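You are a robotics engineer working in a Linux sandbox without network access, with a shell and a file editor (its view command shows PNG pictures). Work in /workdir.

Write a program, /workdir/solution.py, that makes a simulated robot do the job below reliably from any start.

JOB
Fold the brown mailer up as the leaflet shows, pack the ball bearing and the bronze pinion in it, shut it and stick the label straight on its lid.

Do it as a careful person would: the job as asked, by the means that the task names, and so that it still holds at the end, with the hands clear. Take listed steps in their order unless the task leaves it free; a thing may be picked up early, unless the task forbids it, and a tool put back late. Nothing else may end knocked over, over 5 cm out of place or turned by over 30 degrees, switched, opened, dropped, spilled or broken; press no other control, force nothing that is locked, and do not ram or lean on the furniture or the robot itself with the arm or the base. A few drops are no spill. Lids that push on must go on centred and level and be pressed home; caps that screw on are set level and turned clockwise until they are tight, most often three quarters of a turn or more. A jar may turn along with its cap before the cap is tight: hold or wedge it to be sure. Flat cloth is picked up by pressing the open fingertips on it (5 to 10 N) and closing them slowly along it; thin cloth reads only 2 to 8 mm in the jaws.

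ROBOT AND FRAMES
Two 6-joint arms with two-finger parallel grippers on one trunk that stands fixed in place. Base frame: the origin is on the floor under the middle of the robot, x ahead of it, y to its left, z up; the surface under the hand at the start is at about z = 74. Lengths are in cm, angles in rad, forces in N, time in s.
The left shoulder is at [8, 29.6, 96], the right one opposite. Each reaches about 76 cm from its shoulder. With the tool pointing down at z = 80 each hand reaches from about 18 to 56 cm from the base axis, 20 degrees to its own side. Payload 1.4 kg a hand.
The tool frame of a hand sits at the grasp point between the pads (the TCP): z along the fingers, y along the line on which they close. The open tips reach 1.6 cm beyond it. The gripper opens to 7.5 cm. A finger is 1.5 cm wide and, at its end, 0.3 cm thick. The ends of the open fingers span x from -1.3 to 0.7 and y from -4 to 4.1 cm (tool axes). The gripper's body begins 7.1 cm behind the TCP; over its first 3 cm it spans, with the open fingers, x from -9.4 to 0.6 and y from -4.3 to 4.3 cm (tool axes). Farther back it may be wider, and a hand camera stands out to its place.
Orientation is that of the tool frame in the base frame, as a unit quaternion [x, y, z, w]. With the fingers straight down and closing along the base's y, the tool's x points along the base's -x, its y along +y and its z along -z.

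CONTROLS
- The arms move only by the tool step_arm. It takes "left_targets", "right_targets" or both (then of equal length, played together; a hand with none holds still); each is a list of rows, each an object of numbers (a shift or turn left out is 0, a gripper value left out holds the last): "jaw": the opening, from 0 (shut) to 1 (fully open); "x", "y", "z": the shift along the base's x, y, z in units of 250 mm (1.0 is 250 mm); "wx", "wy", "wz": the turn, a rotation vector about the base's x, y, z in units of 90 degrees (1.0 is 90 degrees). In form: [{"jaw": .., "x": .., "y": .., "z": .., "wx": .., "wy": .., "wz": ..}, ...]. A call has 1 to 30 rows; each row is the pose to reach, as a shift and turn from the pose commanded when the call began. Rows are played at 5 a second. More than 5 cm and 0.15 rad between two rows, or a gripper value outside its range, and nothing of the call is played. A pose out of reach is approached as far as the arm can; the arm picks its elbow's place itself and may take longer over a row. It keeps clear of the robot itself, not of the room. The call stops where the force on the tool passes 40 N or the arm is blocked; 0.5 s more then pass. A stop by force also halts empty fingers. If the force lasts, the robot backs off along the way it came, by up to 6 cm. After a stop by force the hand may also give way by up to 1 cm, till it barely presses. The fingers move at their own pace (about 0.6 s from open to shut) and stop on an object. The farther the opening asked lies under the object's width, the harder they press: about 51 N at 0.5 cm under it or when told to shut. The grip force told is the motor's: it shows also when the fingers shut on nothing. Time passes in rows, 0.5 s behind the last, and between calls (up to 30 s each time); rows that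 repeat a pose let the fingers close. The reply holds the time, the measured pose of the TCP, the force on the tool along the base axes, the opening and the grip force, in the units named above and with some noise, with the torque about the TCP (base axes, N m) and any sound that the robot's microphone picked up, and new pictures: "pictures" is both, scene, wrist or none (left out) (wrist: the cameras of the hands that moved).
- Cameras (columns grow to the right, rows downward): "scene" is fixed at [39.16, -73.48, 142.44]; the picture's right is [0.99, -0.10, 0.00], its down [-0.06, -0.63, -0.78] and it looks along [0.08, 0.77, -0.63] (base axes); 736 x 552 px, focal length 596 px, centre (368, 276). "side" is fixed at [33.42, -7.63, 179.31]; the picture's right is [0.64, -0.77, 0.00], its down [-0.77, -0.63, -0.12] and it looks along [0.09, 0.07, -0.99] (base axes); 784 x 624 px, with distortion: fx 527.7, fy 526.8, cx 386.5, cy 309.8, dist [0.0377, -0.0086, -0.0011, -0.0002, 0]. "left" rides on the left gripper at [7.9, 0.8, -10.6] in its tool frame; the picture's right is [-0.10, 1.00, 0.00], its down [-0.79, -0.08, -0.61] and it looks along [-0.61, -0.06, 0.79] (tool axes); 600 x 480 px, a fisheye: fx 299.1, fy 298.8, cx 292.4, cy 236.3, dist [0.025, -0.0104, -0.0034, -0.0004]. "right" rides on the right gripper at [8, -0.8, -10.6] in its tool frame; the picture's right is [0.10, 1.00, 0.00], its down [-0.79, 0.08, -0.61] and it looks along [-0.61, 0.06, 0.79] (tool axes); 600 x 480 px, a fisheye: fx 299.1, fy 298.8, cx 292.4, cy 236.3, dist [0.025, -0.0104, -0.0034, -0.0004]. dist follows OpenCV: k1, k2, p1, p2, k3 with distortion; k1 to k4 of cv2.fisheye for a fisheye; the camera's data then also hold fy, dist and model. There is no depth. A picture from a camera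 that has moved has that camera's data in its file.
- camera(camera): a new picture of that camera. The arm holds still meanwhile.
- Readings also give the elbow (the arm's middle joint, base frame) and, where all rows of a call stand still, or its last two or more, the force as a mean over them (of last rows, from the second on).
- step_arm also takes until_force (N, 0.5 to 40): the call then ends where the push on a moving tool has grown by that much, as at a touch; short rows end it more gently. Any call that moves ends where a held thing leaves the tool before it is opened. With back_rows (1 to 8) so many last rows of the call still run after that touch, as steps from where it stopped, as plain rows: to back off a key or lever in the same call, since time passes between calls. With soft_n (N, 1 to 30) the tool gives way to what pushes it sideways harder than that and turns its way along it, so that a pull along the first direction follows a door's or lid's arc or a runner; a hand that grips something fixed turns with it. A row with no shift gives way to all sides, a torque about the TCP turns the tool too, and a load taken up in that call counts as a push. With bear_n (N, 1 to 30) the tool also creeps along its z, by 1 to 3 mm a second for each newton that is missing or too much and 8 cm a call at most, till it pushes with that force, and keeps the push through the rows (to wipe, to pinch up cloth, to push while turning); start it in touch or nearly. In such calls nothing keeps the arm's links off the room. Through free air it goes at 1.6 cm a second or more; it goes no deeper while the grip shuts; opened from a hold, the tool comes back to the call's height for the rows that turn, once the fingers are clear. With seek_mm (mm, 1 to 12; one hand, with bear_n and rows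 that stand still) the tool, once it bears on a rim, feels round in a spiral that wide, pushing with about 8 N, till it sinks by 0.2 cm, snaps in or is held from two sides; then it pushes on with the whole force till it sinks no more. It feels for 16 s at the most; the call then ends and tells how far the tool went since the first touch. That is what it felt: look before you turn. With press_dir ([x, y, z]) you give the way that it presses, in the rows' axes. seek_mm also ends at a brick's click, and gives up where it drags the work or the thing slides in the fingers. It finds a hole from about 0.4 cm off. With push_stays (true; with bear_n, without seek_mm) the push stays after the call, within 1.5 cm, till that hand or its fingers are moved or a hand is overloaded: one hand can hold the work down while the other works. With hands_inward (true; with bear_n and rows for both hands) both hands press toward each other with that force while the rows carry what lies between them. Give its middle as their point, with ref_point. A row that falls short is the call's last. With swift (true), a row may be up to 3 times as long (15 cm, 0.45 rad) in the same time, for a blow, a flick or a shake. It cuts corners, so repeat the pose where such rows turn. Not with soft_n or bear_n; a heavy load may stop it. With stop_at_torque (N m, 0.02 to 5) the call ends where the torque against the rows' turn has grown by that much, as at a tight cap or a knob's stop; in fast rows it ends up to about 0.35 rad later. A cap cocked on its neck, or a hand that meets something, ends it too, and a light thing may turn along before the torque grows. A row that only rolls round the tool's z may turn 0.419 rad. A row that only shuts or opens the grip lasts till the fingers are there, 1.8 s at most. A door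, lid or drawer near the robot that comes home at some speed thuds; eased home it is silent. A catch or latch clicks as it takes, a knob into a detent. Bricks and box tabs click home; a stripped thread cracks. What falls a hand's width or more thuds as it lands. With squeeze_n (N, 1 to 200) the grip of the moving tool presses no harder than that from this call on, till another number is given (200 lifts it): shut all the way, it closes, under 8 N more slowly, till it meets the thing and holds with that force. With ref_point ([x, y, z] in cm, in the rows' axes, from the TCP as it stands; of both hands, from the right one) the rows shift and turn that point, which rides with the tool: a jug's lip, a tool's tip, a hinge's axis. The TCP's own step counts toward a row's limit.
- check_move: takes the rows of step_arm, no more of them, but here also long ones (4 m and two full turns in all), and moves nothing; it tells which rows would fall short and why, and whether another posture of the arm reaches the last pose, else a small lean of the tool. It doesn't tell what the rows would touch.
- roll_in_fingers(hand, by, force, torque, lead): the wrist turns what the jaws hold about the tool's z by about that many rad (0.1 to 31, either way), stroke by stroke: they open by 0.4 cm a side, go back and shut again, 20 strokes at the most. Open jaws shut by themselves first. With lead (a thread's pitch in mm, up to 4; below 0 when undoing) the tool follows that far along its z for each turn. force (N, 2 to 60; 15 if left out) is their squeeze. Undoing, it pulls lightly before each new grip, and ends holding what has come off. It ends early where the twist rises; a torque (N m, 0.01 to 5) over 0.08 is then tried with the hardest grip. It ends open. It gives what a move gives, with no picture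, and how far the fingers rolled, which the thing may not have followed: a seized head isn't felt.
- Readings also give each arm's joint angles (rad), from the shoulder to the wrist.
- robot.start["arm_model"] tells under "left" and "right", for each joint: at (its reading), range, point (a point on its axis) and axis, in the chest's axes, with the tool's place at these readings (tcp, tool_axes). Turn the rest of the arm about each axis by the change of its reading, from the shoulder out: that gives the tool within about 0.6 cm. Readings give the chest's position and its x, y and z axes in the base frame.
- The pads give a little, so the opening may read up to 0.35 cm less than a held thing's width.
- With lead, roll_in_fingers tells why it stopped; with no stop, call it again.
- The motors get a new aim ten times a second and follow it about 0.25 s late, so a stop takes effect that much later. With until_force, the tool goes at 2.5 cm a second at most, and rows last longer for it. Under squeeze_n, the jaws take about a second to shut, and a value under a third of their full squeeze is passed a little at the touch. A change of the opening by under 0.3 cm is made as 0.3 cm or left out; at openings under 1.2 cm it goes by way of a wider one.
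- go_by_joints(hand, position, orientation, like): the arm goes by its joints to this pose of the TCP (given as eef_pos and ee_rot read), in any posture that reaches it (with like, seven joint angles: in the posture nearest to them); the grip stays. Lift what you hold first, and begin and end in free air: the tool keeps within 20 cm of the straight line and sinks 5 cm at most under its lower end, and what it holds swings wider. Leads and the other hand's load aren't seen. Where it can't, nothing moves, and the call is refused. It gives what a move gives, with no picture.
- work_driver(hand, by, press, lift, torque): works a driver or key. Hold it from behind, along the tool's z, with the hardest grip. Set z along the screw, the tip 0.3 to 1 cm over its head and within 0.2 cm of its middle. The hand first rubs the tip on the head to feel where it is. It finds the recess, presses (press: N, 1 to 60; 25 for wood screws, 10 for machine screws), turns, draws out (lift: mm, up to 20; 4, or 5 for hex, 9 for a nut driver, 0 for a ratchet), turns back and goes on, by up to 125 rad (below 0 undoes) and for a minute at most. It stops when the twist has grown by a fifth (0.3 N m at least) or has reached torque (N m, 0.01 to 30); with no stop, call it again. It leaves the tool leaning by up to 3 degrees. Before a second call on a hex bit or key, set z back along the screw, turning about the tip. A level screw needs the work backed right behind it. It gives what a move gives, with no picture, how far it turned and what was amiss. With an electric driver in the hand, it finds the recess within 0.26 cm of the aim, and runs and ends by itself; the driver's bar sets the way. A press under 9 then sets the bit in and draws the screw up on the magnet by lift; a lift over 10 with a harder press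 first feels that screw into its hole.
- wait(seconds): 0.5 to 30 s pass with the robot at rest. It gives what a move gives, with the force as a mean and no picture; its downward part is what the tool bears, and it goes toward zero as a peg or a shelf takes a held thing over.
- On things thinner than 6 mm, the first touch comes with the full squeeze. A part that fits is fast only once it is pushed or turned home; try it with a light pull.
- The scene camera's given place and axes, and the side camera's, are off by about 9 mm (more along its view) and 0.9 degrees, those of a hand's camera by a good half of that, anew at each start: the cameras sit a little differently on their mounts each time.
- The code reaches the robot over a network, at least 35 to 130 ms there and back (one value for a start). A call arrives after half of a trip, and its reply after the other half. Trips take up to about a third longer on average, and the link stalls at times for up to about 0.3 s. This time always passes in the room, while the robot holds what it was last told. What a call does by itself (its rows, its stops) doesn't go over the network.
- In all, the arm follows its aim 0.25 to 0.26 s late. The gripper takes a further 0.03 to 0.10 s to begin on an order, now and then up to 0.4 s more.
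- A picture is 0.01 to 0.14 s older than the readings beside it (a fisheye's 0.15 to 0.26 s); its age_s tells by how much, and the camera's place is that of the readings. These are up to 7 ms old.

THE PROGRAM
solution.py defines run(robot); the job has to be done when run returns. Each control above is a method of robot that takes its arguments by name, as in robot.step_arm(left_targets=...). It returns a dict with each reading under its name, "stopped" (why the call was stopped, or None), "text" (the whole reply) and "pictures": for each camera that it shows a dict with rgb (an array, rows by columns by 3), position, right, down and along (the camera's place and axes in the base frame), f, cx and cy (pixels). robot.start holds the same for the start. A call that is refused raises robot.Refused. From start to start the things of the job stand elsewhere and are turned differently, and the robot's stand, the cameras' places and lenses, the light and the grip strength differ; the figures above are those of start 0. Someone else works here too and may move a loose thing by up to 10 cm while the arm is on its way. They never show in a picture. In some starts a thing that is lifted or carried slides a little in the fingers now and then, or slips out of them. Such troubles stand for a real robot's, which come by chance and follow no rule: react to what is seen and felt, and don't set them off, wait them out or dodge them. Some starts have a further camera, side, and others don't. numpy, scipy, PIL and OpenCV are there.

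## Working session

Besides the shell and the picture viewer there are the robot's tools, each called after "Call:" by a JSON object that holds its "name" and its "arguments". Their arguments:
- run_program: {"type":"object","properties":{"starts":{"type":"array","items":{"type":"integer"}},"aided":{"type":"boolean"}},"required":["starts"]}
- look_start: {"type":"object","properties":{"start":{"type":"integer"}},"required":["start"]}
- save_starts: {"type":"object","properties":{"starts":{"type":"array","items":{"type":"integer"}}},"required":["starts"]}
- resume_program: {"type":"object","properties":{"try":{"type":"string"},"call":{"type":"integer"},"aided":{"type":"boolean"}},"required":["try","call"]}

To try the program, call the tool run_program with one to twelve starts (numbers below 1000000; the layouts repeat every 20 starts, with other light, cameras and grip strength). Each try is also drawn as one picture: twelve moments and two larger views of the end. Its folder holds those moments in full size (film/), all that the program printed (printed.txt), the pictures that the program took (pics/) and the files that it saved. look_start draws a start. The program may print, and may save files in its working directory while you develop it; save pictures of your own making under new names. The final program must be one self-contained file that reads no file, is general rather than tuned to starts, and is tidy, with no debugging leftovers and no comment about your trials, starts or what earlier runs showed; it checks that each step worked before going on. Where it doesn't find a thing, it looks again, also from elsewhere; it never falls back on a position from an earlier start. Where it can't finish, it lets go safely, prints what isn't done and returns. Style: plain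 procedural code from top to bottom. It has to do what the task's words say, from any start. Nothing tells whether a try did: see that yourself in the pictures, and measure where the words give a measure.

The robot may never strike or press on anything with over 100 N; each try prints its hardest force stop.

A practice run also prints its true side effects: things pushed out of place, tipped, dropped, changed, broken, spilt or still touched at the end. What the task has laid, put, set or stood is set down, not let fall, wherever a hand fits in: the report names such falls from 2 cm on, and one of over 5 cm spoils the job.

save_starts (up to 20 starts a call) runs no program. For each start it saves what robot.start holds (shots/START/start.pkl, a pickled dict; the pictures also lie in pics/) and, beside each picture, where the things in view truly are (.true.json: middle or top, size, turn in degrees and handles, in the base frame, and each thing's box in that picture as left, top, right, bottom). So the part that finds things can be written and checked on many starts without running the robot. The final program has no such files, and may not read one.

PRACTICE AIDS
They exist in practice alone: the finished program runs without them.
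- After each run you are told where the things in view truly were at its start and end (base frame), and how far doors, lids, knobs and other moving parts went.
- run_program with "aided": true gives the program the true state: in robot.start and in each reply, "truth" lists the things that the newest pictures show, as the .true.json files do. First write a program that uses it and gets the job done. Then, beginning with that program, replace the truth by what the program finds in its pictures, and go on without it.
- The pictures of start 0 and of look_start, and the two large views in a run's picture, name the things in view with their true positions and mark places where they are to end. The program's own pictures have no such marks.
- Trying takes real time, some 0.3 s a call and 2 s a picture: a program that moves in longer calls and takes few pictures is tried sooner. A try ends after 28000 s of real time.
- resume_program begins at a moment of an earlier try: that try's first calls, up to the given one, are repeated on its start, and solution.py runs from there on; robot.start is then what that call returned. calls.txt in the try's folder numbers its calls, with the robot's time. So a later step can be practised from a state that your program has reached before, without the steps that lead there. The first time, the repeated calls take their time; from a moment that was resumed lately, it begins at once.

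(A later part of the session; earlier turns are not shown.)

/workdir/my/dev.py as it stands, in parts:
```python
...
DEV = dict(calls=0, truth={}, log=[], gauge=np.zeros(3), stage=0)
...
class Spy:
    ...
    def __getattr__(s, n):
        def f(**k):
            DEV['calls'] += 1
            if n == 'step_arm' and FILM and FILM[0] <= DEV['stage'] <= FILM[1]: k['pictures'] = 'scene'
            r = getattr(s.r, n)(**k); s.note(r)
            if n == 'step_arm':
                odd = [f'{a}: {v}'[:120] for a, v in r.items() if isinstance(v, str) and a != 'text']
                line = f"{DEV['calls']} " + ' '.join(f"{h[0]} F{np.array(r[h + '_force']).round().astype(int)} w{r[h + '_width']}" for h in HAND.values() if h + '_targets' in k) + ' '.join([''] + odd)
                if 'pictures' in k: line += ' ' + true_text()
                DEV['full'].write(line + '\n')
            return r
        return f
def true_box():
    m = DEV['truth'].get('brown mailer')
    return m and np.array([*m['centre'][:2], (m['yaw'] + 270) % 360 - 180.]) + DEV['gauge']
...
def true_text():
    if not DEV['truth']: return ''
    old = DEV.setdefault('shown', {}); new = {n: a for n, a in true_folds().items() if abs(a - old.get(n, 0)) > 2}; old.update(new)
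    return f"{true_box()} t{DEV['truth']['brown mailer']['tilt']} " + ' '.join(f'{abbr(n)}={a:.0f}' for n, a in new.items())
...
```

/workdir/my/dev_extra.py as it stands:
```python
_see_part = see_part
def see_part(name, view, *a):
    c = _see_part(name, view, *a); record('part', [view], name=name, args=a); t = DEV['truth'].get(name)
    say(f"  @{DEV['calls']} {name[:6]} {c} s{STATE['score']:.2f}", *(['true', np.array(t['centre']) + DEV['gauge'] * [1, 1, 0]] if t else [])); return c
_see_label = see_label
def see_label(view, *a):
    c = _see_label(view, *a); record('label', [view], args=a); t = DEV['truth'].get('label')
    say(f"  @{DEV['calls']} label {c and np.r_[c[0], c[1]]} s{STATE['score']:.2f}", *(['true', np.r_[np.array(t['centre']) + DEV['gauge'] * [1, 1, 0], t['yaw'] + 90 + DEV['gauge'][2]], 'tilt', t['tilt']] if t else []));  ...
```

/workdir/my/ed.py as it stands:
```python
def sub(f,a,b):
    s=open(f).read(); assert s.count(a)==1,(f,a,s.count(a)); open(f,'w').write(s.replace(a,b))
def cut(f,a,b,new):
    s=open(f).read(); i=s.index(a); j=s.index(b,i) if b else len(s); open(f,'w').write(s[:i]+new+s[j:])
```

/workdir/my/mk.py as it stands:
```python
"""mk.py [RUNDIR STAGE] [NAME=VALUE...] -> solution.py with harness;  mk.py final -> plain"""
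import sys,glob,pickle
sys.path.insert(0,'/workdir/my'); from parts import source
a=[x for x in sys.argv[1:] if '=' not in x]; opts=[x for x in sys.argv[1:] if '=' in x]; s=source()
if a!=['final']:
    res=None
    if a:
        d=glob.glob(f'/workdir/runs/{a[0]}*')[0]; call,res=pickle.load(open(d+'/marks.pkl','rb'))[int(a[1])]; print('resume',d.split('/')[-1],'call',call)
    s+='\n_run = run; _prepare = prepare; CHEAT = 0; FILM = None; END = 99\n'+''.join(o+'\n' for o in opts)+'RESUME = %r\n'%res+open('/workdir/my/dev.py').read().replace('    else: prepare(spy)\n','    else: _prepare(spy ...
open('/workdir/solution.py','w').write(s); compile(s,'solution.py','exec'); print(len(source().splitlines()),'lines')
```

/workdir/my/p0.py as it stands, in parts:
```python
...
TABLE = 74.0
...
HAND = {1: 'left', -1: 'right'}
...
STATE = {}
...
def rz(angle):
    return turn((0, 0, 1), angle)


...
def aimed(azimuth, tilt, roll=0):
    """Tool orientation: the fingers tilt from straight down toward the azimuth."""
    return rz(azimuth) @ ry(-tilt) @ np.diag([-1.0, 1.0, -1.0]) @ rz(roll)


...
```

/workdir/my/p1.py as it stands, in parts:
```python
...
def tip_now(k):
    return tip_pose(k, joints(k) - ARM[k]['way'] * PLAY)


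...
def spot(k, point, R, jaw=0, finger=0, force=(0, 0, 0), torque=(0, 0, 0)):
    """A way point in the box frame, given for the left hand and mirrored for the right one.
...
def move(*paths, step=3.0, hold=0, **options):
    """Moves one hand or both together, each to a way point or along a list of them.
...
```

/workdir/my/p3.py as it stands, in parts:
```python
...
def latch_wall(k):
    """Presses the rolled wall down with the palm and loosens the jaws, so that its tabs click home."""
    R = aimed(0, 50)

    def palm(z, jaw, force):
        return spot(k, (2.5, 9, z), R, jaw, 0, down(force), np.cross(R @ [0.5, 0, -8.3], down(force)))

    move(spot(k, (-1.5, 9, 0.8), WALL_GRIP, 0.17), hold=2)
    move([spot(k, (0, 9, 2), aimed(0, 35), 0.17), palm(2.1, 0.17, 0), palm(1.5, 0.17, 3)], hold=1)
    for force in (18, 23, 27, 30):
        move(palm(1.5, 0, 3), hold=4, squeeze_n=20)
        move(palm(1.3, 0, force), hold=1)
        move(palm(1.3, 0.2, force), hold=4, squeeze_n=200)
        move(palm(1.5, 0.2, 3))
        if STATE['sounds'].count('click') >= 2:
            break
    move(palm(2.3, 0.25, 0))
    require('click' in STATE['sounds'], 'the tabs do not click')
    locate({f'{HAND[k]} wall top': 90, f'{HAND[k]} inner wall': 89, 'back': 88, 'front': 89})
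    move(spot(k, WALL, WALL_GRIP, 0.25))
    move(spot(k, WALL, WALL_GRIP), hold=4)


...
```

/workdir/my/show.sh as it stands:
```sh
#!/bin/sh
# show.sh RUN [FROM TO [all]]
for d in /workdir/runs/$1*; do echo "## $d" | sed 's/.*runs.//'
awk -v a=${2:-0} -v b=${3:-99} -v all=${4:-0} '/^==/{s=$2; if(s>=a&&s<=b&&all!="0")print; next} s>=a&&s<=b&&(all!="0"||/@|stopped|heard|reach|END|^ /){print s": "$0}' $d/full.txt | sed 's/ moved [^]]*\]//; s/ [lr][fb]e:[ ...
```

```bash
cd /workdir/my; sh show.sh 060_start1/ 7 20 | cut -c1-170; for s in 7 11 13; do sh show.sh 060_start$s 8 9 all | cut -c1-200; done
```

```text
060_start1/calls.txt
060_start1/film
060_start1/film.png
060_start1/full.txt
060_start1/log.pkl
060_start1/marks.pkl
060_start1/pics
060_start1/printed.txt
060_start1/solution.py
060_start7
== 8 roll the left wall @ 199
8: 200 r F[ 2 1 -3] w0.22
8: 201 l F[-1 -2 2] w0.0 r F[2 1 0] w0.22
8: 202 l F[ 2 2 -2] w0.0
8: 203 l F[ 1 2 -2] w0.0 r F[-1 -3 -1] w0.22
8: 204 l F[3 1 0] w0.0
8: 205 r F[ 0 -2 1] w0.22
8: 206 l F[-2 1 2] w6.13
8: 207 l F[-1 2 4] w3.08
8: 208 l F[ 1 -1 6] w3.14
8: 209 l F[ 1 -3 -1] w0.84
8: @213 box [37.1 3.1 1. ] n360 ERR [-0.1 -0.1 -0.9] [37.1 3.2 1.9] t1 rfe=91 lfe=90 liw=110 lwt=70 low=90 rbe=91 lbe=90 | lwt:75/70 liw:105/110
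== 9 latch the left wall @ 213
9: 214 l F[ 2 -1 -1] w1.26
9: 215 l F[-3 2 10] w1.26
9: 216 l F[-1 1 8] w0.87
9: 217 l F[-2 2 22] w0.87
9: 218 l F[-3 0 22] w1.46
9: 219 l F[0 0 4] w1.46
9: 220 l F[-1 1 4] w0.87
9: 221 l F[-3 0 26] w0.87
9: 222 l F[-3 0 26] w1.46
9: 223 l F[ 2 -1 1] w1.46
9: 224 l F[0 0 4] w0.87
9: 225 l F[-2 0 26] w0.87
9: 226 l F[-1 -2 25] w1.43
9: 227 l F[-1 0 5] w1.46
9: 228 l F[0 1 3] w0.87
9: 229 l F[ 0 -1 28] w0.87
9: 230 l F[-2 -2 27] w1.46
9: 231 l F[0 0 3] w1.46
9: 232 l F[ 0 0 -1] w1.88
9: END [37.3 3.4 -0.1] t0 rfe=89
060_start11
== 8 roll the left wall @ 207
8: 208 r F[-1 -1 -3] w0.2
8: 209 l F[-1 -1 1] w0.0 r F[ 1 2 -2] w0.19
8: 210 l F[ 0 0 -2] w0.0
8: 211 l F[ 2 2 -3] w0.0 r F[-1 -3 0] w0.19
8: 212 l F[ 1 1 -1] w0.0
8: 213 r F[ 0 -1 1] w0.19
8: 214 l F[0 1 3] w6.22
8: 215 l F[0 1 2] w2.66 stopped: stopped in row 14 (left hand): the held thing left the tool; the commanded pose is now the measured one stopped in row 14 (left hand): th
8: 216 l F[-2 4 7] w3.1
8: 217 l F[-4 3 23] w3.26
8: 218 l F[-2 -2 14] w0.88
8: @222 box [39.2 2.1 -3.7] n470 ERR [-0.1 -0.1 0.1] [39.4 2.1 -3.8] t1 rfe=99 lfe=90 low=90 BA=78 rbe=100 lwt=54 liw=125 lbe=90 | lwt:75/54 liw:105/125
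== 9 latch the left wall @ 222
9: 223 l F[-4 3 10] w1.43
9: 224 l F[-4 5 15] w1.34
9: 225 l F[-4 3 13] w1.25
9: 226 l F[-4 4 26] w1.18
9: 227 l F[ 0 1 19] w1.54
9: 228 l F[ 2 -1 2] w1.54
9: 229 l F[0 0 5] w1.03
9: 230 l F[-2 3 26] w1.03
9: 231 l F[ 0 1 23] w1.52
9: 232 l F[ 4 -2 1] w1.54
9: 233 l F[2 0 3] w0.96
9: 234 l F[ 0 2 28] w0.94
9: 235 l F[-1 2 27] w1.57
9: 236 l F[2 0 1] w1.55
9: 237 l F[ 2 -1 2] w0.92
9: 238 l F[-1 3 30] w0.92
9: 239 l F[-1 0 30] w1.54
9: 240 l F[ 2 -2 2] w1.54
9: 241 l F[ 0 -1 -2] w1.84
9: END [40.9 1.8 -8.8] t0 FR=83 BA=82 liw=117
060_start13
== 8 roll the left wall @ 199
8: 200 r F[ 0 0 -3] w0.19
8: 201 l F[-2 -3 2] w0.0 r F[ 1 2 -2] w0.19
8: 202 l F[ 2 1 -1] w0.0
8: 203 l F[ 1 2 -2] w0.0 r F[-1 -3 0] w0.19
8: 204 l F[ 2 2 -1] w0.0
8: 205 r F[-1 -2 1] w0.19
8: 206 l F[-2 0 2] w6.22
8: 207 l F[0 3 4] w2.9 stopped: stopped in row 14 (left hand): the held thing left the tool; the commanded pose is now the measured one stopped in row 14 (left hand): the
8: 208 l F[-2 5 9] w2.88
8: 209 l F[-3 3 18] w3.26
8: 210 l F[-1 -1 4] w0.86
8: @214 box [38.1 2.4 -2.8] n342 ERR [-0.1 0.1 -1. ] [38.2 2.3 -1.8] t1 rfe=96 lfe=90 rbe=96 low=90 lwt=55 liw=124 lbe=90 | lwt:75/55 liw:105/124
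== 9 latch the left wall @ 214
9: 215 l F[-1 0 6] w1.39
9: 216 l F[-6 4 18] w1.39
9: 217 l F[-7 3 17] w1.32
9: 218 l F[-6 4 28] w1.22
9: 219 l F[0 1 1] w1.56 stopped: stopped in row 2 (left hand): the force on the tool passed its limit at 81 N (the readings are from after the s stops so far: 1, the hard
9: 220 l F[-2 0 22] w1.56 stops so far: 1, the hardest at 81 N
9: 221 l F[ 1 -1 3] w1.54 stops so far: 1, the hardest at 81 N
9: 222 l F[ 0 -1 4] w0.89 stops so far: 1, the hardest at 81 N
9: 223 l F[-2 2 26] w0.89 stops so far: 1, the hardest at 81 N
9: 224 l F[-2 1 27] w1.49 stops so far: 1, the hardest at 81 N
9: 225 l F[ 0 -2 4] w1.49 stops so far: 1, the hardest at 81 N
9: 226 l F[ 0 -1 5] w0.89 stops so far: 1, the hardest at 81 N
9: 227 l F[-2 3 28] w0.91 stops so far: 1, the hardest at 81 N
9: 228 l F[-2 0 28] w1.49 stops so far: 1, the hardest at 81 N
9: 229 l F[ 2 -2 2] w1.49 stops so far: 1, the hardest at 81 N
9: 230 l F[1 0 4] w0.89 stops so far: 1, the hardest at 81 N
9: 231 l F[-2 2 31] w0.89 stops so far: 1, the hardest at 81 N
9: 232 l F[-2 0 29] w1.49 stops so far: 1, the hardest at 81 N
9: 233 l F[ 1 -1 1] w1.49 stops so far: 1, the hardest at 81 N
9: 234 l F[ 1 -2 -2] w1.9 stops so far: 1, the hardest at 81 N
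9: END [39.5 2.5 -3.8] t1 FR=82 BA=82 liw=117awk: fatal: cannot open file `/workdir/runs/060_start1/calls.txt/full.txt' for reading: Not a directory
awk: fatal: cannot open file `/workdir/runs/060_start1/film/full.txt' for reading: No such file or directory
awk: fatal: cannot open file `/workdir/runs/060_start1/film.png/full.txt' for reading: Not a directory
awk: fatal: cannot open file `/workdir/runs/060_start1/full.txt/full.txt' for reading: Not a directory
awk: fatal: cannot open file `/workdir/runs/060_start1/log.pkl/full.txt' for reading: Not a directory
awk: fatal: cannot open file `/workdir/runs/060_start1/marks.pkl/full.txt' for reading: Not a directory
awk: fatal: cannot open file `/workdir/runs/060_start1/pics/full.txt' for reading: No such file or directory
awk: fatal: cannot open file `/workdir/runs/060_start1/printed.txt/full.txt' for reading: Not a directory
awk: fatal: cannot open file `/workdir/runs/060_start1/solution.py/full.txt' for reading: Not a directory
```

View /workdir/runs/060_start1/film.png

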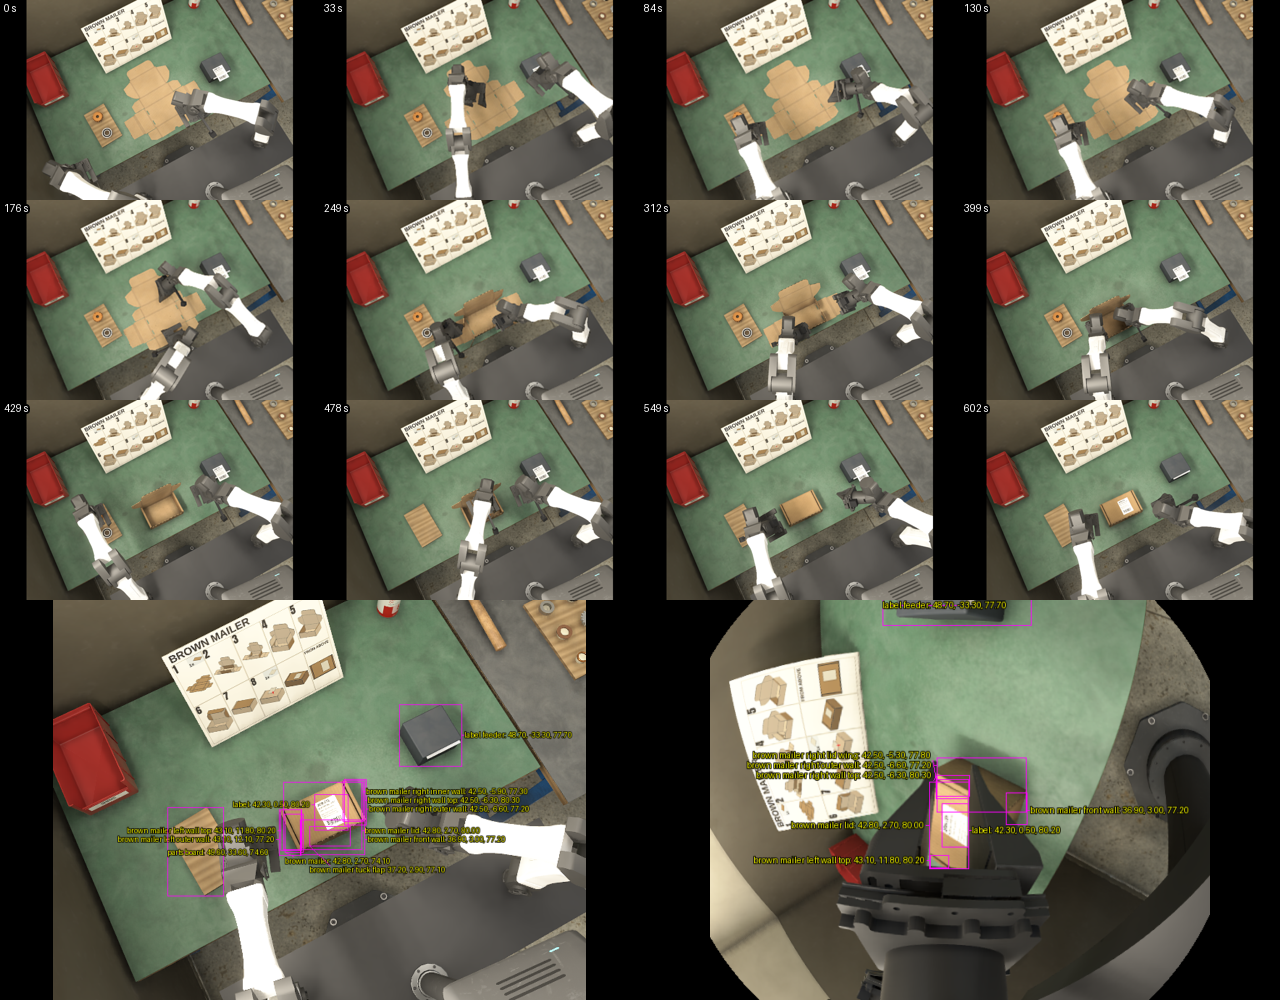

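```bash
cd /workdir/my
sed -i 's#for d in /workdir/runs/$1\*; do#for d in /workdir/runs/$1; do#' show.sh
python3 - <<'E'
from ed import *
sub('dev.py',"if 'pictures' in k: line += ' ' + true_text()","""if 'pictures' in k:
                    STATE['reply'] = r; b = true_box()
                    for kk, h in HAND.items():
                        if h + '_targets' in k or len(FILM) > 3:
                            p, R = tip_now(kk); line += f" {h[0]}tip{rz(-b[2]) @ (p - [b[0], b[1], TABLE])} z{(rz(-b[2]) @ R)[:, 2] * 57}".replace('. ', ' ')
                    line += ' ' + true_text()""")
sub('dev.py',"k['pictures'] = 'scene'","k['pictures'] = FILM[3] if len(FILM) > 3 else 'scene'")
E
python3 mk.py 060_start11 8 'FILM=(8,8,2,"scene")' END=9
```

```text
resume 060_start11 call 207
1199 lines
```

Call:
{"name": "resume_program", "arguments": {"try": "060_start11", "call": 207, "aided": true}}

```text
start 11: the program ran to its end; ended at 383 s after 42 calls; force stops 0; side effects: rp box right front ear is still touched; rp box right back ear is still touched; rp box left side is still touched; rp box left inner is still touched; picture: runs/061_start11/film.png
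truly, at the start (base frame, cm): brown mailer middle [45.1, 0.6, 74.1], turned -75.0 degrees; ball bearing middle [45.1, 33.4, 76.0], turned -85.0 degrees; brown mailer inside top [45.5, 0.7, 74.3], turned -75.0 degrees; bronze pinion middle [55.0, 34.2, 76.0], turned -85.0 degrees; label middle [46.7, -30.0, 81.5], turned -78.0 degrees; brown mailer front wall middle [36.5, -1.7, 74.1], turned to 0.0 degrees (shut 90.0, open 0.0); brown mailer right front ear middle [39.6, -12.9, 74.1], turned to -0.0 degrees (shut 90.0, open 0.0); brown mailer right outer wall middle [48.4, -11.4, 74.1], turned to -0.0 degrees (shut 90.0, open 0.0); brown mailer left front ear middle [33.6, 9.5, 74.1], turned to -0.0 degrees (shut 90.0, open 0.0); brown mailer right wall top middle [49.2, -14.6, 74.1], turned to 0.0 degrees (shut 90.0, open 0.0); brown mailer right inner wall middle [50.1, -17.9, 74.1], turned to 0.0 degrees (shut 90.0, open 0.0); brown mailer left outer wall middle [41.9, 12.6, 74.1], turned to -0.0 degrees (shut 90.0, open 0.0); brown mailer back wall middle [53.8, 2.9, 74.1], turned to -0.0 degrees (shut 90.0, open 0.0); brown mailer right back ear middle [56.7, -8.3, 74.1], turned to 0.0 degrees (shut 90.0, open 0.0); brown mailer left wall top middle [41.0, 15.8, 74.1], turned to 0.0 degrees (shut 90.0, open 0.0); label feeder middle [51.1, -29.0, 77.7], turned -78.0 degrees
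truly, at the end (base frame, cm): brown mailer middle [38.5, 2.1, 74.3], turned -94.0 degrees; ball bearing middle [45.1, 33.4, 76.0], turned -85.0 degrees; brown mailer inside top [38.9, 2.1, 74.4], turned -94.0 degrees; bronze pinion middle [55.0, 34.2, 76.0], turned -85.0 degrees; label middle [46.7, -30.0, 81.5], turned -78.0 degrees; brown mailer left front ear middle [35.7, 11.3, 77.2], turned to 90.0 degrees (shut 90.0, open 0.0); brown mailer left inner wall middle [39.1, 10.8, 77.7], turned to 124.4 degrees (shut 90.0, open 0.0); brown mailer left outer wall middle [39.1, 11.4, 77.2], turned to 90.5 degrees (shut 90.0, open 0.0); brown mailer right front ear middle [34.6, -6.2, 77.4], turned to 98.8 degrees (shut 90.0, open 0.0); brown mailer left wall top middle [39.1, 11.2, 80.5], turned to 53.8 degrees (shut 90.0, open 0.0); brown mailer right back ear middle [41.9, -6.6, 77.7], turned to 100.6 degrees (shut 90.0, open 0.0); brown mailer right outer wall middle [37.7, -10.3, 74.4], turned to 0.3 degrees (shut 90.0, open 0.0); brown mailer left back ear middle [43.0, 10.9, 77.6], turned to 90.0 degrees (shut 90.0, open 0.0); brown mailer right wall top middle [37.5, -13.6, 74.5], turned to -0.1 degrees (shut 90.0, open 0.0); brown mailer front wall middle [32.5, 2.5, 77.3], turned to 87.9 degrees (shut 90.0, open 0.0); brown mailer back wall middle [45.0, 1.7, 77.3], turned to 78.1 degrees (shut 90.0, open 0.0)
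truly, parts that move: brown mailer front wall turns from 90 (shut) to 0 (open) degrees: 0 at the start, 0 to 161 on the way, 87.9 at the end; brown mailer right front ear turns from 90 (shut) to 0 (open) degrees: -0 at the start, -77.1 to 164 on the way, 98.8 at the end; brown mailer right outer wall turns from 90 (shut) to 0 (open) degrees: -0 at the start, -0.2 to 1.9 on the way, 0.3 at the end; brown mailer left front ear turns from 90 (shut) to 0 (open) degrees: -0 at the start, -77.1 to 162.9 on the way, 90 at the end; brown mailer right wall top turns from 90 (shut) to 0 (open) degrees: 0 at the start, -0.2 to 0 on the way, -0.1 at the end; brown mailer right inner wall turns from 90 (shut) to 0 (open) degrees: 0 at the start, 0 to 0.3 on the way, 0.3 at the end; brown mailer left outer wall turns from 90 (shut) to 0 (open) degrees: -0 at the start, -0 to 90.5 on the way, 90.5 at the end; brown mailer back wall turns from 90 (shut) to 0 (open) degrees: -0 at the start, -0 to 151.2 on the way, 78.1 at the end
```

```bash
cd /workdir/my; cat ../runs/061_start11/full.txt | sed 's/  */ /g; s/\[ /[/g' | cut -c1-230; python3 mont.py 61 scene 24:40 4 2 250,200,450,400
```

```text
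== 8 roll the left wall @ 207
208 r F[1 1 -2] w0.2 ltip[-3.3 16.1 14.1] z[0.9 -34.9 -45.1] rtip[0.3 -9.2 2.7] z[29.8 -0.7 -48.6] [37.7 4.3 1.2] t0 FR=87 rfe=88 lfe=86 BA=75 rbe=87 lbe=87
209 l F[1 -1 3] w3.42 r F[0 2 -1] w0.2 ltip[-3 17.1 13.5] z[4.2 -36 -44 ] rtip[0.2 -9.2 2.6] z[29.8 -0.3 -48.6] [37.9 4.2 1.2] t1 
210 l F[-1 0 1] w2.72 r F[1 2 -1] w0.19 ltip[-2.6 18.2 13.2] z[7.3 -36.4 -43.2] rtip[0.3 -9.3 2.4] z[29.4 0.1 -48.8] [37.8 3.9 1.2] t1 
211 l F[1 -1 1] w2.42 r F[1 1 -2] w0.19 ltip[-2.2 19.5 13 ] z[11 -36 -42.8] rtip[0.2 -9.2 2.5] z[29.5 0.5 -48.8] [37.9 3.7 1.2] t2 
212 l F[0 0 1] w1.72 r F[1 1 -1] w0.19 ltip[-1.9 20.4 12.7] z[14.4 -34.9 -42.7] rtip[0.3 -9.2 2.6] z[29.7 1.3 -48.6] [38.1 3.7 1.2] t3 
213 l F[0 0 1] w1.42 r F[2 4 -1] w0.19 ltip[-1 21.6 12.5] z[17 -33.3 -43 ] rtip[0.2 -9.3 2.7] z[29.4 1.8 -48.8] [38.2 3.5 2.2] t4 
214 l F[1 1 0] w0.83 r F[1 2 -2] w0.19 ltip[-1.2 22.8 12.1] z[20.4 -30.5 -43.6] rtip[0.3 -9.3 2.6] z[29.3 2.6 -48.8] [38.4 3.4 1.2] t4 
215 l F[1 0 1] w0.25 r F[3 3 -2] w0.19 ltip[-1 23.5 11.9] z[22.3 -28.1 -44.3] rtip[0.4 -9.3 2.8] z[29.7 3.4 -48.6] [38.6 3.4 1.2] t5 
216 l F[0 0 1] w0.0 r F[2 2 -2] w0.19 ltip[-0.7 24.2 9.1] z[23.3 -29.4 -42.9] rtip[0.4 -9.3 2.7] z[29.6 3.7 -48.6] [38.7 3.4 1.2] t6 
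217 l F[-1 -2 2] w0.0 r F[1 2 -1] w0.19 ltip[-0.5 25.2 1.1] z[23.2 -36.7 -37 ] rtip[0.4 -9.3 2.7] z[29.6 3.7 -48.6] [38.7 3.4 1.2] t6 
218 l F[1 1 -2] w0.0 ltip[-1 20.2 0.9] z[23.1 -37.1 -36.6] rtip[0.3 -9.3 2.7] z[29.6 3.7 -48.6] [38.8 3.4 1.2] t6 
219 l F[2 2 -4] w0.0 r F[-1 -3 1] w0.19 ltip[-0.5 20.6 2.7] z[24.5 -36.5 -36.3] rtip[0.2 -8.9 2.7] z[30.1 -0.6 -48.4] [39.3 3.3 0.2] t0 low=9 lwt=6 liw=5
220 l F[1 2 -1] w0.0 ltip[-0.3 19.9 4.7] z[23.8 -37 -36.2] rtip[0.3 -9.2 2.7] z[29.9 -1.3 -48.5] [39.2 3.2 1.2] t0 low=16 lwt=9 liw=8
221 l F[2 2 -1] w0.0 ltip[-0.4 18.7 6.7] z[23.7 -37.1 -36.2] rtip[0.3 -9.2 2.7] z[29.9 -1.3 -48.5] [39.2 3.2 1.2] t0 low=27
222 l F[1 2 -1] w0.0 ltip[-0.4 17.2 8.4] z[23.8 -37.2 -36.1] rtip[0.3 -9.1 2.6] z[29.8 -1.4 -48.6] [39.1 3.1 1.2] t0 low=38
223 l F[2 3 -2] w0.0 ltip[-0.6 15.6 9.8] z[23.9 -37 -36.1] rtip[0.4 -9.2 2.6] z[29.8 -1.5 -48.6] [39. 3.1 1.2] t0 low=50
224 l F[2 3 -2] w0.0 ltip[-0.9 13.8 10.8] z[23.7 -37.5 -35.8] rtip[0.4 -9.2 2.6] z[29.8 -1.5 -48.6] [39. 3.1 1.2] t0 low=61
225 l F[2 2 -2] w0.0 ltip[-1.1 11.9 11.5] z[23.6 -37.5 -35.8] rtip[0.4 -9.2 2.6] z[29.8 -1.5 -48.6] [39. 3.1 1.2] t0 low=72
226 l F[2 1 -1] w0.0 ltip[-1.4 10 11.7] z[23.1 -37.8 -35.9] rtip[0.4 -9.2 2.6] z[29.8 -1.5 -48.6] [39. 3.1 1.2] t1 lfe=89 low=83
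227 r F[0 -2 0] w0.19 ltip[-1.3 10.1 11.7] z[23.1 -37.8 -35.9] rtip[0.3 -9.1 1.7] z[29.3 -1.8 -48.8] [38.9 3. 1.2] t1 lwt=6 liw=5
228 l F[-2 1 0] w2.1 ltip[-1.7 9.8 10.8] z[22.3 -37.4 -36.8] rtip[0.3 -9.1 1.7] z[29.3 -1.8 -48.9] [38.9 3. 1.2] t1 low=89
229 l F[-1 2 1] w3.29 ltip[-1.6 9.5 10.2] z[22.4 -35.1 -38.9] rtip[0.3 -9.1 1.7] z[29.3 -1.8 -48.8] [38.9 3. 1.2] t1 lwt=10 liw=8 lbe=91
230 l F[-2 3 2] w4.38 ltip[-1.7 9.1 9.5] z[22.6 -32.6 -40.9] rtip[0.2 -9.1 1.7] z[29.4 -1.8 -48.8] [39. 3. 1.2] t1 lwt=16 liw=13
231 l F[-1 2 2] w5.28 ltip[-1.6 8.7 8.9] z[22.7 -30.7 -42.3] rtip[0.3 -9.1 1.8] z[29.5 -1.9 -48.7] [39. 2.9 1.2] t1 lwt=26
232 l F[-3 2 2] w5.99 ltip[-1.7 8.3 8 ] z[22.6 -28.3 -44 ] rtip[0.3 -9 1.8] z[29.6 -1.9 -48.7] [39. 2.9 1.2] t1 lwt=39 lbe=94
233 l F[-1 2 3] w6.3 ltip[-1.7 7.9 7.2] z[22.7 -26.5 -45.1] rtip[0.3 -9 1.8] z[29.6 -1.9 -48.7] [39. 2.9 1.2] t1 lwt=50 lbe=96
234 l F[-2 2 3] w6.6 ltip[-1.7 7.6 6.2] z[22.8 -24.8 -46 ] rtip[0.3 -9 1.8] z[29.6 -1.9 -48.7] [39. 2.9 1.2] t1 lwt=61 liw=16 lbe=99
235 l F[-2 2 3] w6.1 ltip[-1.8 7.3 5.4] z[22.7 -23.3 -46.8] rtip[0.2 -9.1 1.8] z[29.6 -1.9 -48.7] [39.1 3. 1.2] t1 liw=29
236 l F[-2 2 4] w5.78 ltip[-1.8 7.2 4.9] z[23 -21.8 -47.4] rtip[0.3 -9.1 1.8] z[29.7 -1.8 -48.6] [39.1 3. 1.2] t1 lwt=56 liw=44
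237 l F[-2 2 3] w5.5 ltip[-1.7 7 4.3] z[22.8 -21.1 -47.8] rtip[0.3 -9.1 1.8] z[29.7 -1.8 -48.6] [39.1 3. 1.2] t1 lwt=52 liw=56
238 l F[-1 2 3] w4.82 ltip[-1.6 7.1 3.9] z[23.2 -16.9 -49.2] rtip[0.3 -9.1 1.8] z[29.7 -1.8 -48.6] [39.1 3. 1.2] t1 lwt=48 liw=73 lbe=95
239 l F[-3 3 3] w4.45 ltip[-1.6 7.3 3.6] z[23.5 -13.1 -50.3] rtip[0.2 -9 1.8] z[29.6 -1.9 -48.7] [39.1 2.9 1.2] t1 lwt=44 liw=84
240 l F[-4 4 8] w3.86 ltip[-1.5 7.5 3.4] z[23.5 -8.9 -51.1] rtip[0.2 -9.1 1.8] z[29.7 -2 -48.6] [39.1 2.9 1.2] t1 rbe=90 lwt=38 liw=97 lbe=93
241 l F[-2 5 6] w3.14 ltip[-1.5 7.8 3.4] z[24.8 -2.4 -51.3] rtip[0.3 -8.6 1.6] z[29.4 -0.6 -48.8] [39.3 2.3 -1.8] t1 rfe=94 rbe=94 lwt=35 liw=109 lbe=89
242 l F[-3 3 17] w3.18 ltip[-1.5 7.9 3.3] z[25 -2.4 -51.2] rtip[0.2 -8.5 1.5] z[29.2 -0.5 -49 ] [39.3 2.2 -1.8] t1 
243 l F[-6 3 23] w3.26 ltip[-1.3 8.1 2.7] z[26 -0.9 -50.7] rtip[0.3 -8.3 1.5] z[29 0.4 -49.1] [39.3 2.2 -2.8] t1 rbe=97
244 l F[-4 0 14] w1.44 ltip[-1.3 8.9 2.7] z[26.6 -0.4 -50.4] rtip[0.4 -8.2 1.5] z[28.8 1.3 -49.2] [39.3 2.2 -3.8] t1 rfe=97 BA=77 lwt=47 liw=122
245 l F[-2 -1 13] w0.88 ltip[-1.4 8.9 2.6] z[26.7 -0.1 -50.4] rtip[0.3 -8.1 1.5] z[28.6 1.6 -49.3] [39.3 2.2 -3.8] t1 rbe=100 lwt=53 liw=125
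 @249 box [39.2 2.2 -3.5] moved [0.2 -1.3 -3.5] n478 ERR [-0.1 -0.1 0.3] [39.3 2.2 -3.8] t1 | rfe:87/99 rbe:85/101 lwt:75/54 liw:105/124
END [39.3 2.2 -3.8] t1 
/workdir/runs/061_start11 39
(1600, 1600, 3)
```

View /workdir/my/a.png

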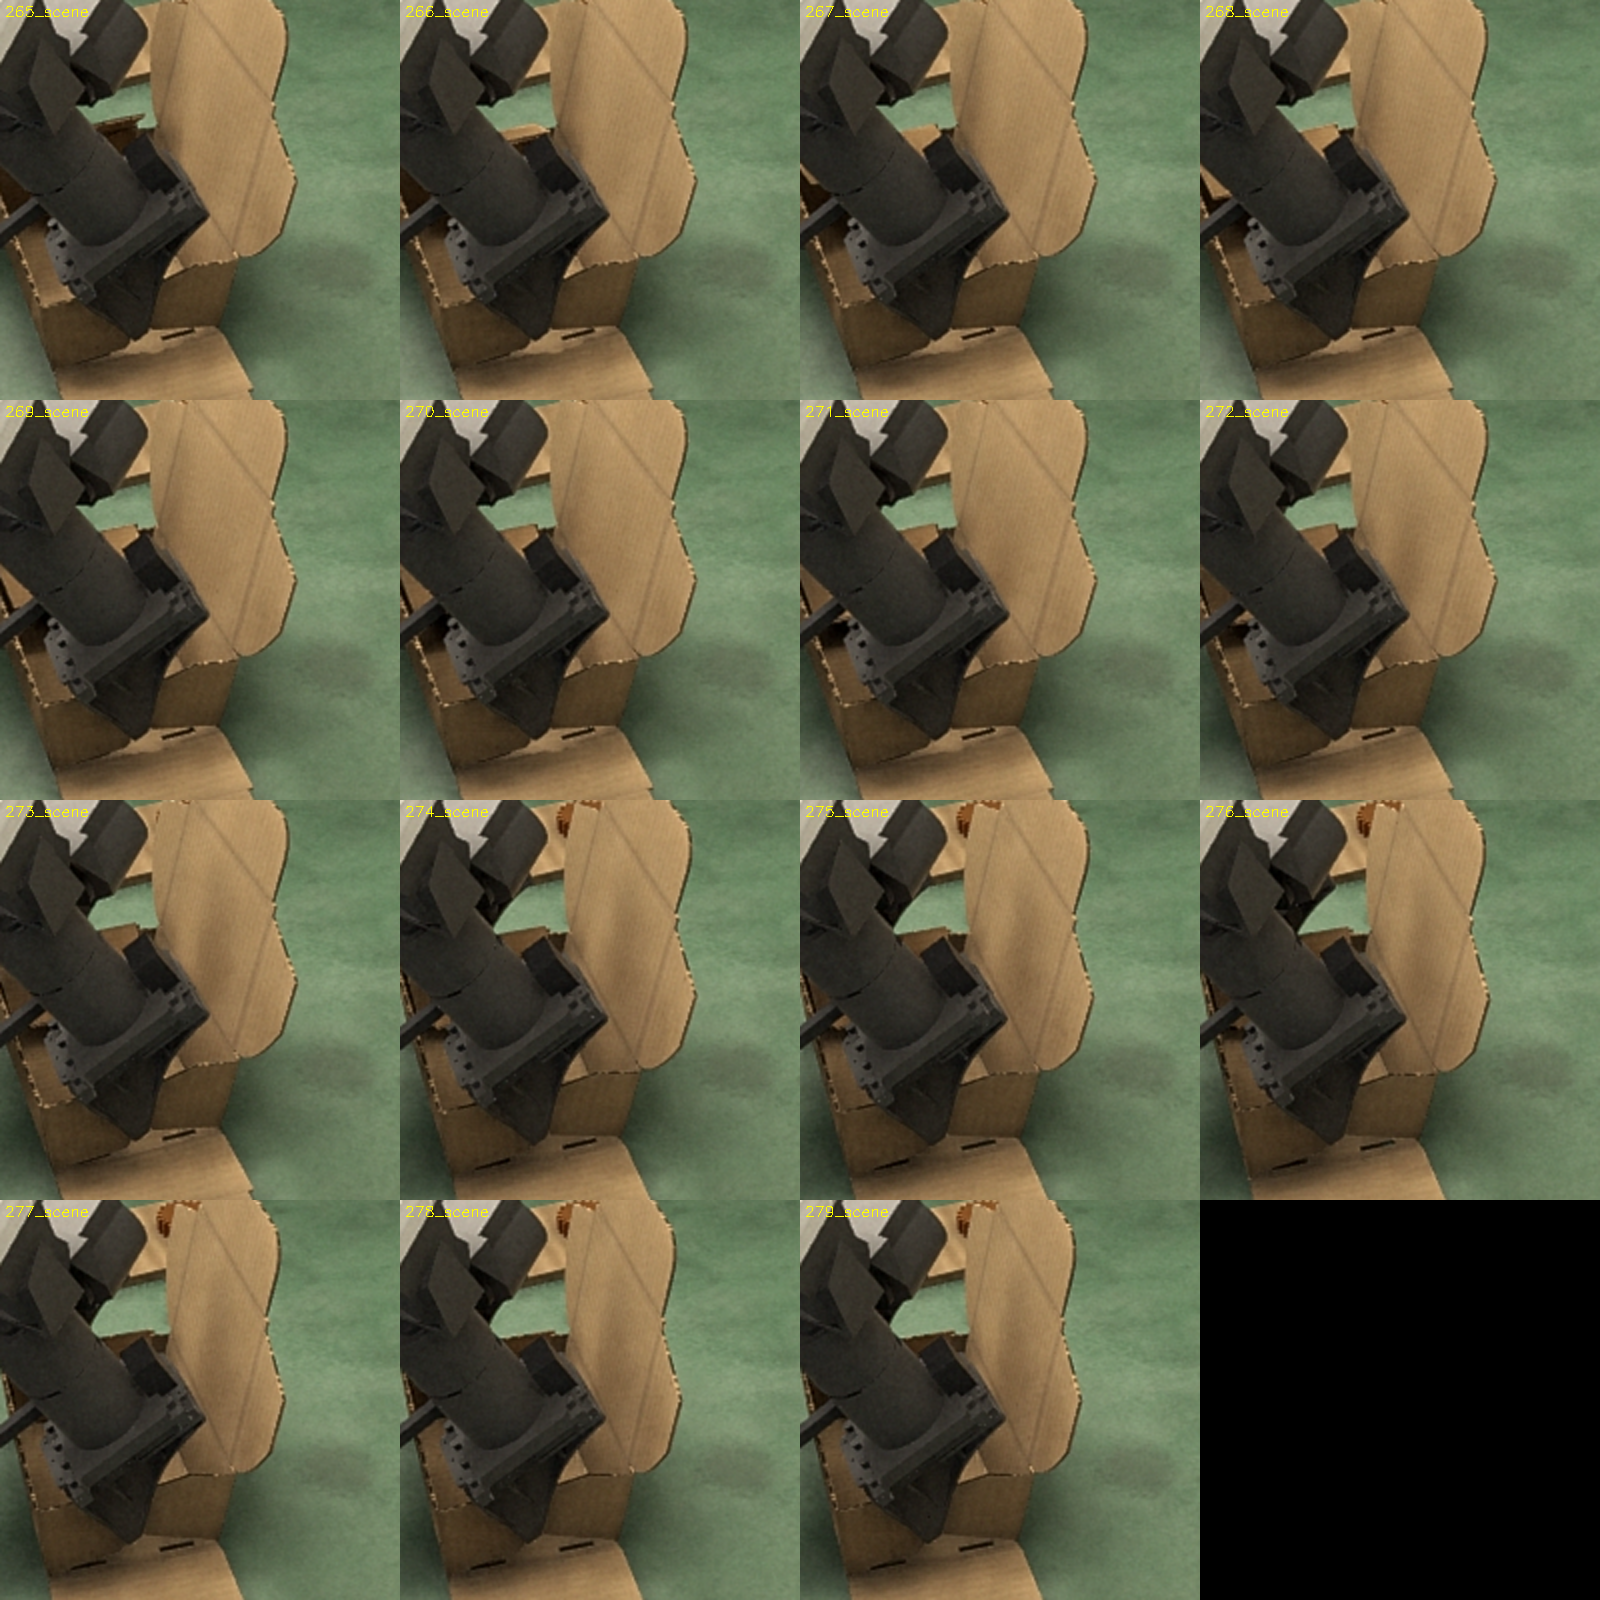

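```bash
cd /workdir/my; for s in 1 7 11 13; do sh show.sh 060_start$s 4 7 | cut -c1-150;  done; sh show.sh 060_start11 7 7 all; sh show.sh 060_start13 7 7 all; sh show.sh 060_start1 8 20 | cut -c1-150
```

```text
060_start1
4: @147 box [36.4 3.9 0.6] n564 ERR [-0. -0. 0.1] [36.4 3.9 0.5] t0 rbe=-17 BA=86 lbe=-17 | 
5: @163 box [36.4 3.7 -0.7] n443 ERR [-0.1 -0.1 -0.2] [36.5 3.8 -0.5] t0 lfe=86 BA=73 lbe=87 | 
5: @170 box [36.6 3.7 -1.5] n578 ERR [ 0. -0.1 0. ] [36.6 3.8 -1.5] t0 | 
6: @186 box [36.2 3.8 -0.3] n443 ERR [-0.1 -0. 0.2] [36.3 3.8 -0.5] t0 rfe=87 rbe=89 BA=70 | 
7: @199 box [36. 3.7 0. ] n531 ERR [-0. -0. 0.6] [36.1 3.7 -0.5] t0 rfe=91 BA=85 |
060_start7
4: @147 box [36.3 3.8 1.6] n623 ERR [ 0. -0.1 -0.3] [36.2 3.9 1.9] t0 rbe=-16 lbe=-16 BA=85 | 
5: @163 box [36.2 3.7 0.3] n416 ERR [-0. -0.1 -0.6] [36.2 3.8 0.9] t0 lfe=87 lbe=87 BA=72 | 
5: @170 box [36.1 3.7 -0.2] n537 ERR [-0.1 -0.1 -0.1] [36.2 3.8 -0.1] t0 | 
6: @186 box [36.1 3.8 0.7] n411 ERR [-0. -0.1 -0.2] [36.1 3.9 0.9] t0 rfe=87 rbe=85 BA=70 | 
7: @199 box [36.2 3.8 0.4] n493 ERR [-0.1 -0.1 -0.5] [36.2 3.9 0.9] t0 rbe=88 BA=86 | 
060_start11
4: @155 box [38.1 4.1 0.4] n612 ERR [-0. -0. 0.2] [38.2 4.1 0.2] t0 BA=151 rbe=-19 lbe=-19 | BA:87/151
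5: @171 box [38.1 3.9 -1.2] n479 ERR [-0.1 -0.1 -0.4] [38.2 4. -0.8] t0 lfe=86 BA=74 lbe=87 | 
5: @178 box [38.1 4. -2. ] n598 ERR [-0.1 -0.1 -0.2] [38.2 4.1 -1.8] t0 | 
6: @194 box [37.9 4.2 -1.1] n444 ERR [-0.1 0. -0.3] [38. 4.1 -0.8] t0 rfe=87 BA=70 rbe=88 | 
7: @207 box [37.7 4.2 -0.1] n571 ERR [-0.1 0. -0.3] [37.8 4.2 0.2] t0 BA=75 | 
060_start13
4: @147 box [36.9 4.1 2. ] n583 ERR [-0.1 -0.1 -0.2] [36.9 4.2 2.2] t0 rbe=-18 BA=151 lbe=-18 | BA:87/151
5: @163 box [36.8 4.1 1. ] n432 ERR [-0.2 -0. -0.2] [36.9 4.1 1.2] t0 lfe=87 BA=73 lbe=88 | 
5: @170 box [36.9 4. 0.3] n568 ERR [-0.1 -0.1 -0.9] [37. 4.1 1.2] t0 | 
6: @186 box [36.8 4.2 1.5] n571 ERR [-0.1 -0.1 -0.7] [36.9 4.2 2.2] t0 rfe=88 rbe=87 BA=70 | 
7: @199 box [36.7 4.1 2. ] n480 ERR [-0.1 -0. -0.2] [36.8 4.1 2.2] t0 BA=77 | 
060_start11
== 7 hold the ears @ 194
7: 195 r F[-1 -1 0] w3.82
7: 196 r F[-2 0 1] w0.22
7: 197 r F[-1 0 12] w0.22
7: 198 r F[-2 0 0] w2.22
7: 199 r F[-1 -1 0] w2.22
7: 200 r F[-2 -1 1] w0.2
7: 201 l F[ 4 -2 -3] w0.22
7: 202 l F[ 2 0 -2] w3.72
7: 203 l F[-2 -1 -2] w3.72
7: @207 box [37.7 4.2 -0.1] n571 ERR [-0.1 0. -0.3] [37.8 4.2 0.2] t0 BA=75 | 
060_start13
== 7 hold the ears @ 186
7: 187 r F[-3 -2 1] w3.72
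7: 188 r F[-2 0 1] w0.26
7: 189 r F[-2 -2 13] w0.26
7: 190 r F[0 0 0] w2.28
7: 191 r F[-2 -1 0] w2.28
7: 192 r F[-1 1 1] w0.22
7: 193 l F[ 2 -1 0] w0.22
7: 194 l F[ 2 0 -1] w3.72
7: 195 l F[ 1 0 -2] w3.72
7: @199 box [36.7 4.1 2. ] n480 ERR [-0.1 -0. -0.2] [36.8 4.1 2.2] t0 BA=77 | 
060_start1
8: @213 box [37.2 3.1 1.2] n435 ERR [-0.1 -0.1 -0.3] [37.3 3.2 1.5] t0 lfe=90 low=90 rbe=92 lwt=69 liw=111 lbe=90 | lwt:75/69 liw:105/111
9: 218 l F[ 0 0 19] w1.48 heard: click, click
9: @224 box [37.2 3.3 0.8] n423 ERR [ 0. -0.1 0.3] [37.2 3.4 0.5] t0 lwt=90 liw=90 |
10: @232 box [37.2 3.3 0.9] n444 ERR [ 0. -0.1 0.4] [37.2 3.4 0.5] t0 rfe=87 rbe=89 BA=87 |
11: @246 box [37.3 10.8 0.2] n344 ERR [-0.1 -0.1 -0.3] [37.4 10.9 0.5] t0 rfe=90 row=90 rwt=72 riw=109 | rwt:77/72
12: 248 r F[-1 -1 6] w1.25 heard: click, click
12: @257 box [37.4 10.7 0.5] n283 ERR [-0. -0. 0.1] [37.5 10.7 0.5] t0 rwt=90 riw=89 |
13: @267 box [40.8 3.4 -0.2] n747 ERR [0. 0. 0.3] [40.8 3.4 -0.5] t0 |
14: @269 ball b None s0.03 true [43.8 33.7 76. ]
14: @271 ball b [43.5 33.8 76. ] s0.96 true [43.8 33.7 76. ]
14: @275 box [40.7 3.5 -0.2] n715 ERR [-0. 0.1 0.3] [40.8 3.4 -0.5] t0 |
14: @277 ball b [43.5 33.5 76. ] s0.89 true [43.8 33.7 76. ]
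14: @289 ball b [41.4 6.2 76. ] s0.87 true [42.3 6.5 75.1]
14: @293 box [40.7 3.5 -0.4] n574 ERR [-0.1 0.1 0.1] [40.8 3.4 -0.5] t0 BA=89 |
15: @295 bronze None s0.12 true [53.8 34.4 76. ]
15: @297 bronze [53.4 34.5 76. ] s0.94 true [53.8 34.4 76. ]
15: @301 box [40.7 3.5 -0.5] n707 ERR [-0. 0.1 0.1] [40.8 3.4 -0.5] t0 |
15: @303 bronze [53.5 34.5 76. ] s0.85 true [53.8 34.4 76. ]
15: @315 bronze [38.3 1.9 76. ] s0.69 true [39. 1.9 75.1]
15: @319 box [40.7 3.5 -0.5] n580 ERR [-0.1 0.1 0.1] [40.8 3.4 -0.5] t0 |
16: @328 box [41.2 3.5 -0.2] n656 ERR [-0. 0. 0.3] [41.2 3.5 -0.5] t0 lw=42 rw=43 |
16: @337 box [41.4 3.3 0.1] n723 ERR [0.1 0.1 0.6] [41.4 3.2 -0.5] t0 lw=94 rw=94 | 
17: @347 box [41.5 3.3 0.2] n697 ERR [ 0.1 0. -0.3] [41.4 3.3 0.5] t0 LI=-9 TU=73 | 
18: @359 box [42. 3.3 -1.2] n850 ERR [-0.1 0.1 0.3] [42.1 3.2 -1.5] t0 BA=91 LI=91 TU=88 | LI:86/91
19: @362 label [ 43.6 -32.7 81.5 0.4] s0.87 true [ 43.4 -32.8 81.5 0.5] tilt 0
19: @364 label [ 43.8 -32.6 81.5 0.8] s0.72 true [ 43.4 -32.8 81.5 0.5] tilt 0
20: @373 box [42. 3.4 -1.2] n360 ERR [-0.1 0.2 0.3] [42.1 3.2 -1.5] t0 |
20: @386 box [41.9 3.3 -1.3] n425 ERR [-0. 0.1 0.2] [42. 3.2 -1.5] t0 |
20: END [42. 3.2 -1.5] t0 
```

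```bash
cd /workdir/my; python3 - <<'E'
from ed import *
cut('p3.py',"    move([spot(k, (0, 9, 2), aimed(0, 35), 0.17), palm(2.1","    move(palm(2.3, 0.25, 0))",'''    move([spot(k, (0, 9, 2), aimed(0, 35), 0.17), palm(2.1, 0.17, 0), palm(1.5, 0.17, 4)], hold=1)
    for force in (18, 23, 27):
        move(palm(1.5, 0, 4), hold=4, squeeze_n=20)
        for squeeze in (20, 14, 10, 7, 5, 3):
            move(palm(1.3, 0, force), hold=1, squeeze_n=squeeze)
        move(palm(1.5, 0, 4))
        move(palm(1.5, 0.2, 4), hold=2, squeeze_n=200)
        if STATE['sounds'].count('click') >= 2:
            break
''')
sub('dev.py',"line = f\"{DEV['calls']} \" + ' '.join(f\"{h[0]} F{np.array(r[h + '_force']).round().astype(int)} w{r[h + '_width']}\"","line = f\"{DEV['calls']} \" + ' '.join(f\"{h[0]} F{np.array(r[h + '_force']).round().astype(int)} w{r[h + '_width']} g{r[h + '_grip_force']:.0f}\"")
sub('dev.py',"if h + '_targets' in k or len(FILM) > 3:","if h + '_targets' in k:")
sub('dev.py',"if abs(a - old.get(n, 0)) > 2}","if abs(a - old.get(n, 0)) > (.9 if FILM else 2)}")
E
python3 mk.py 060_start7 9 'FILM=(9,9,30,"both")' END=10
```

```text
resume 060_start7 call 213
1200 lines
```

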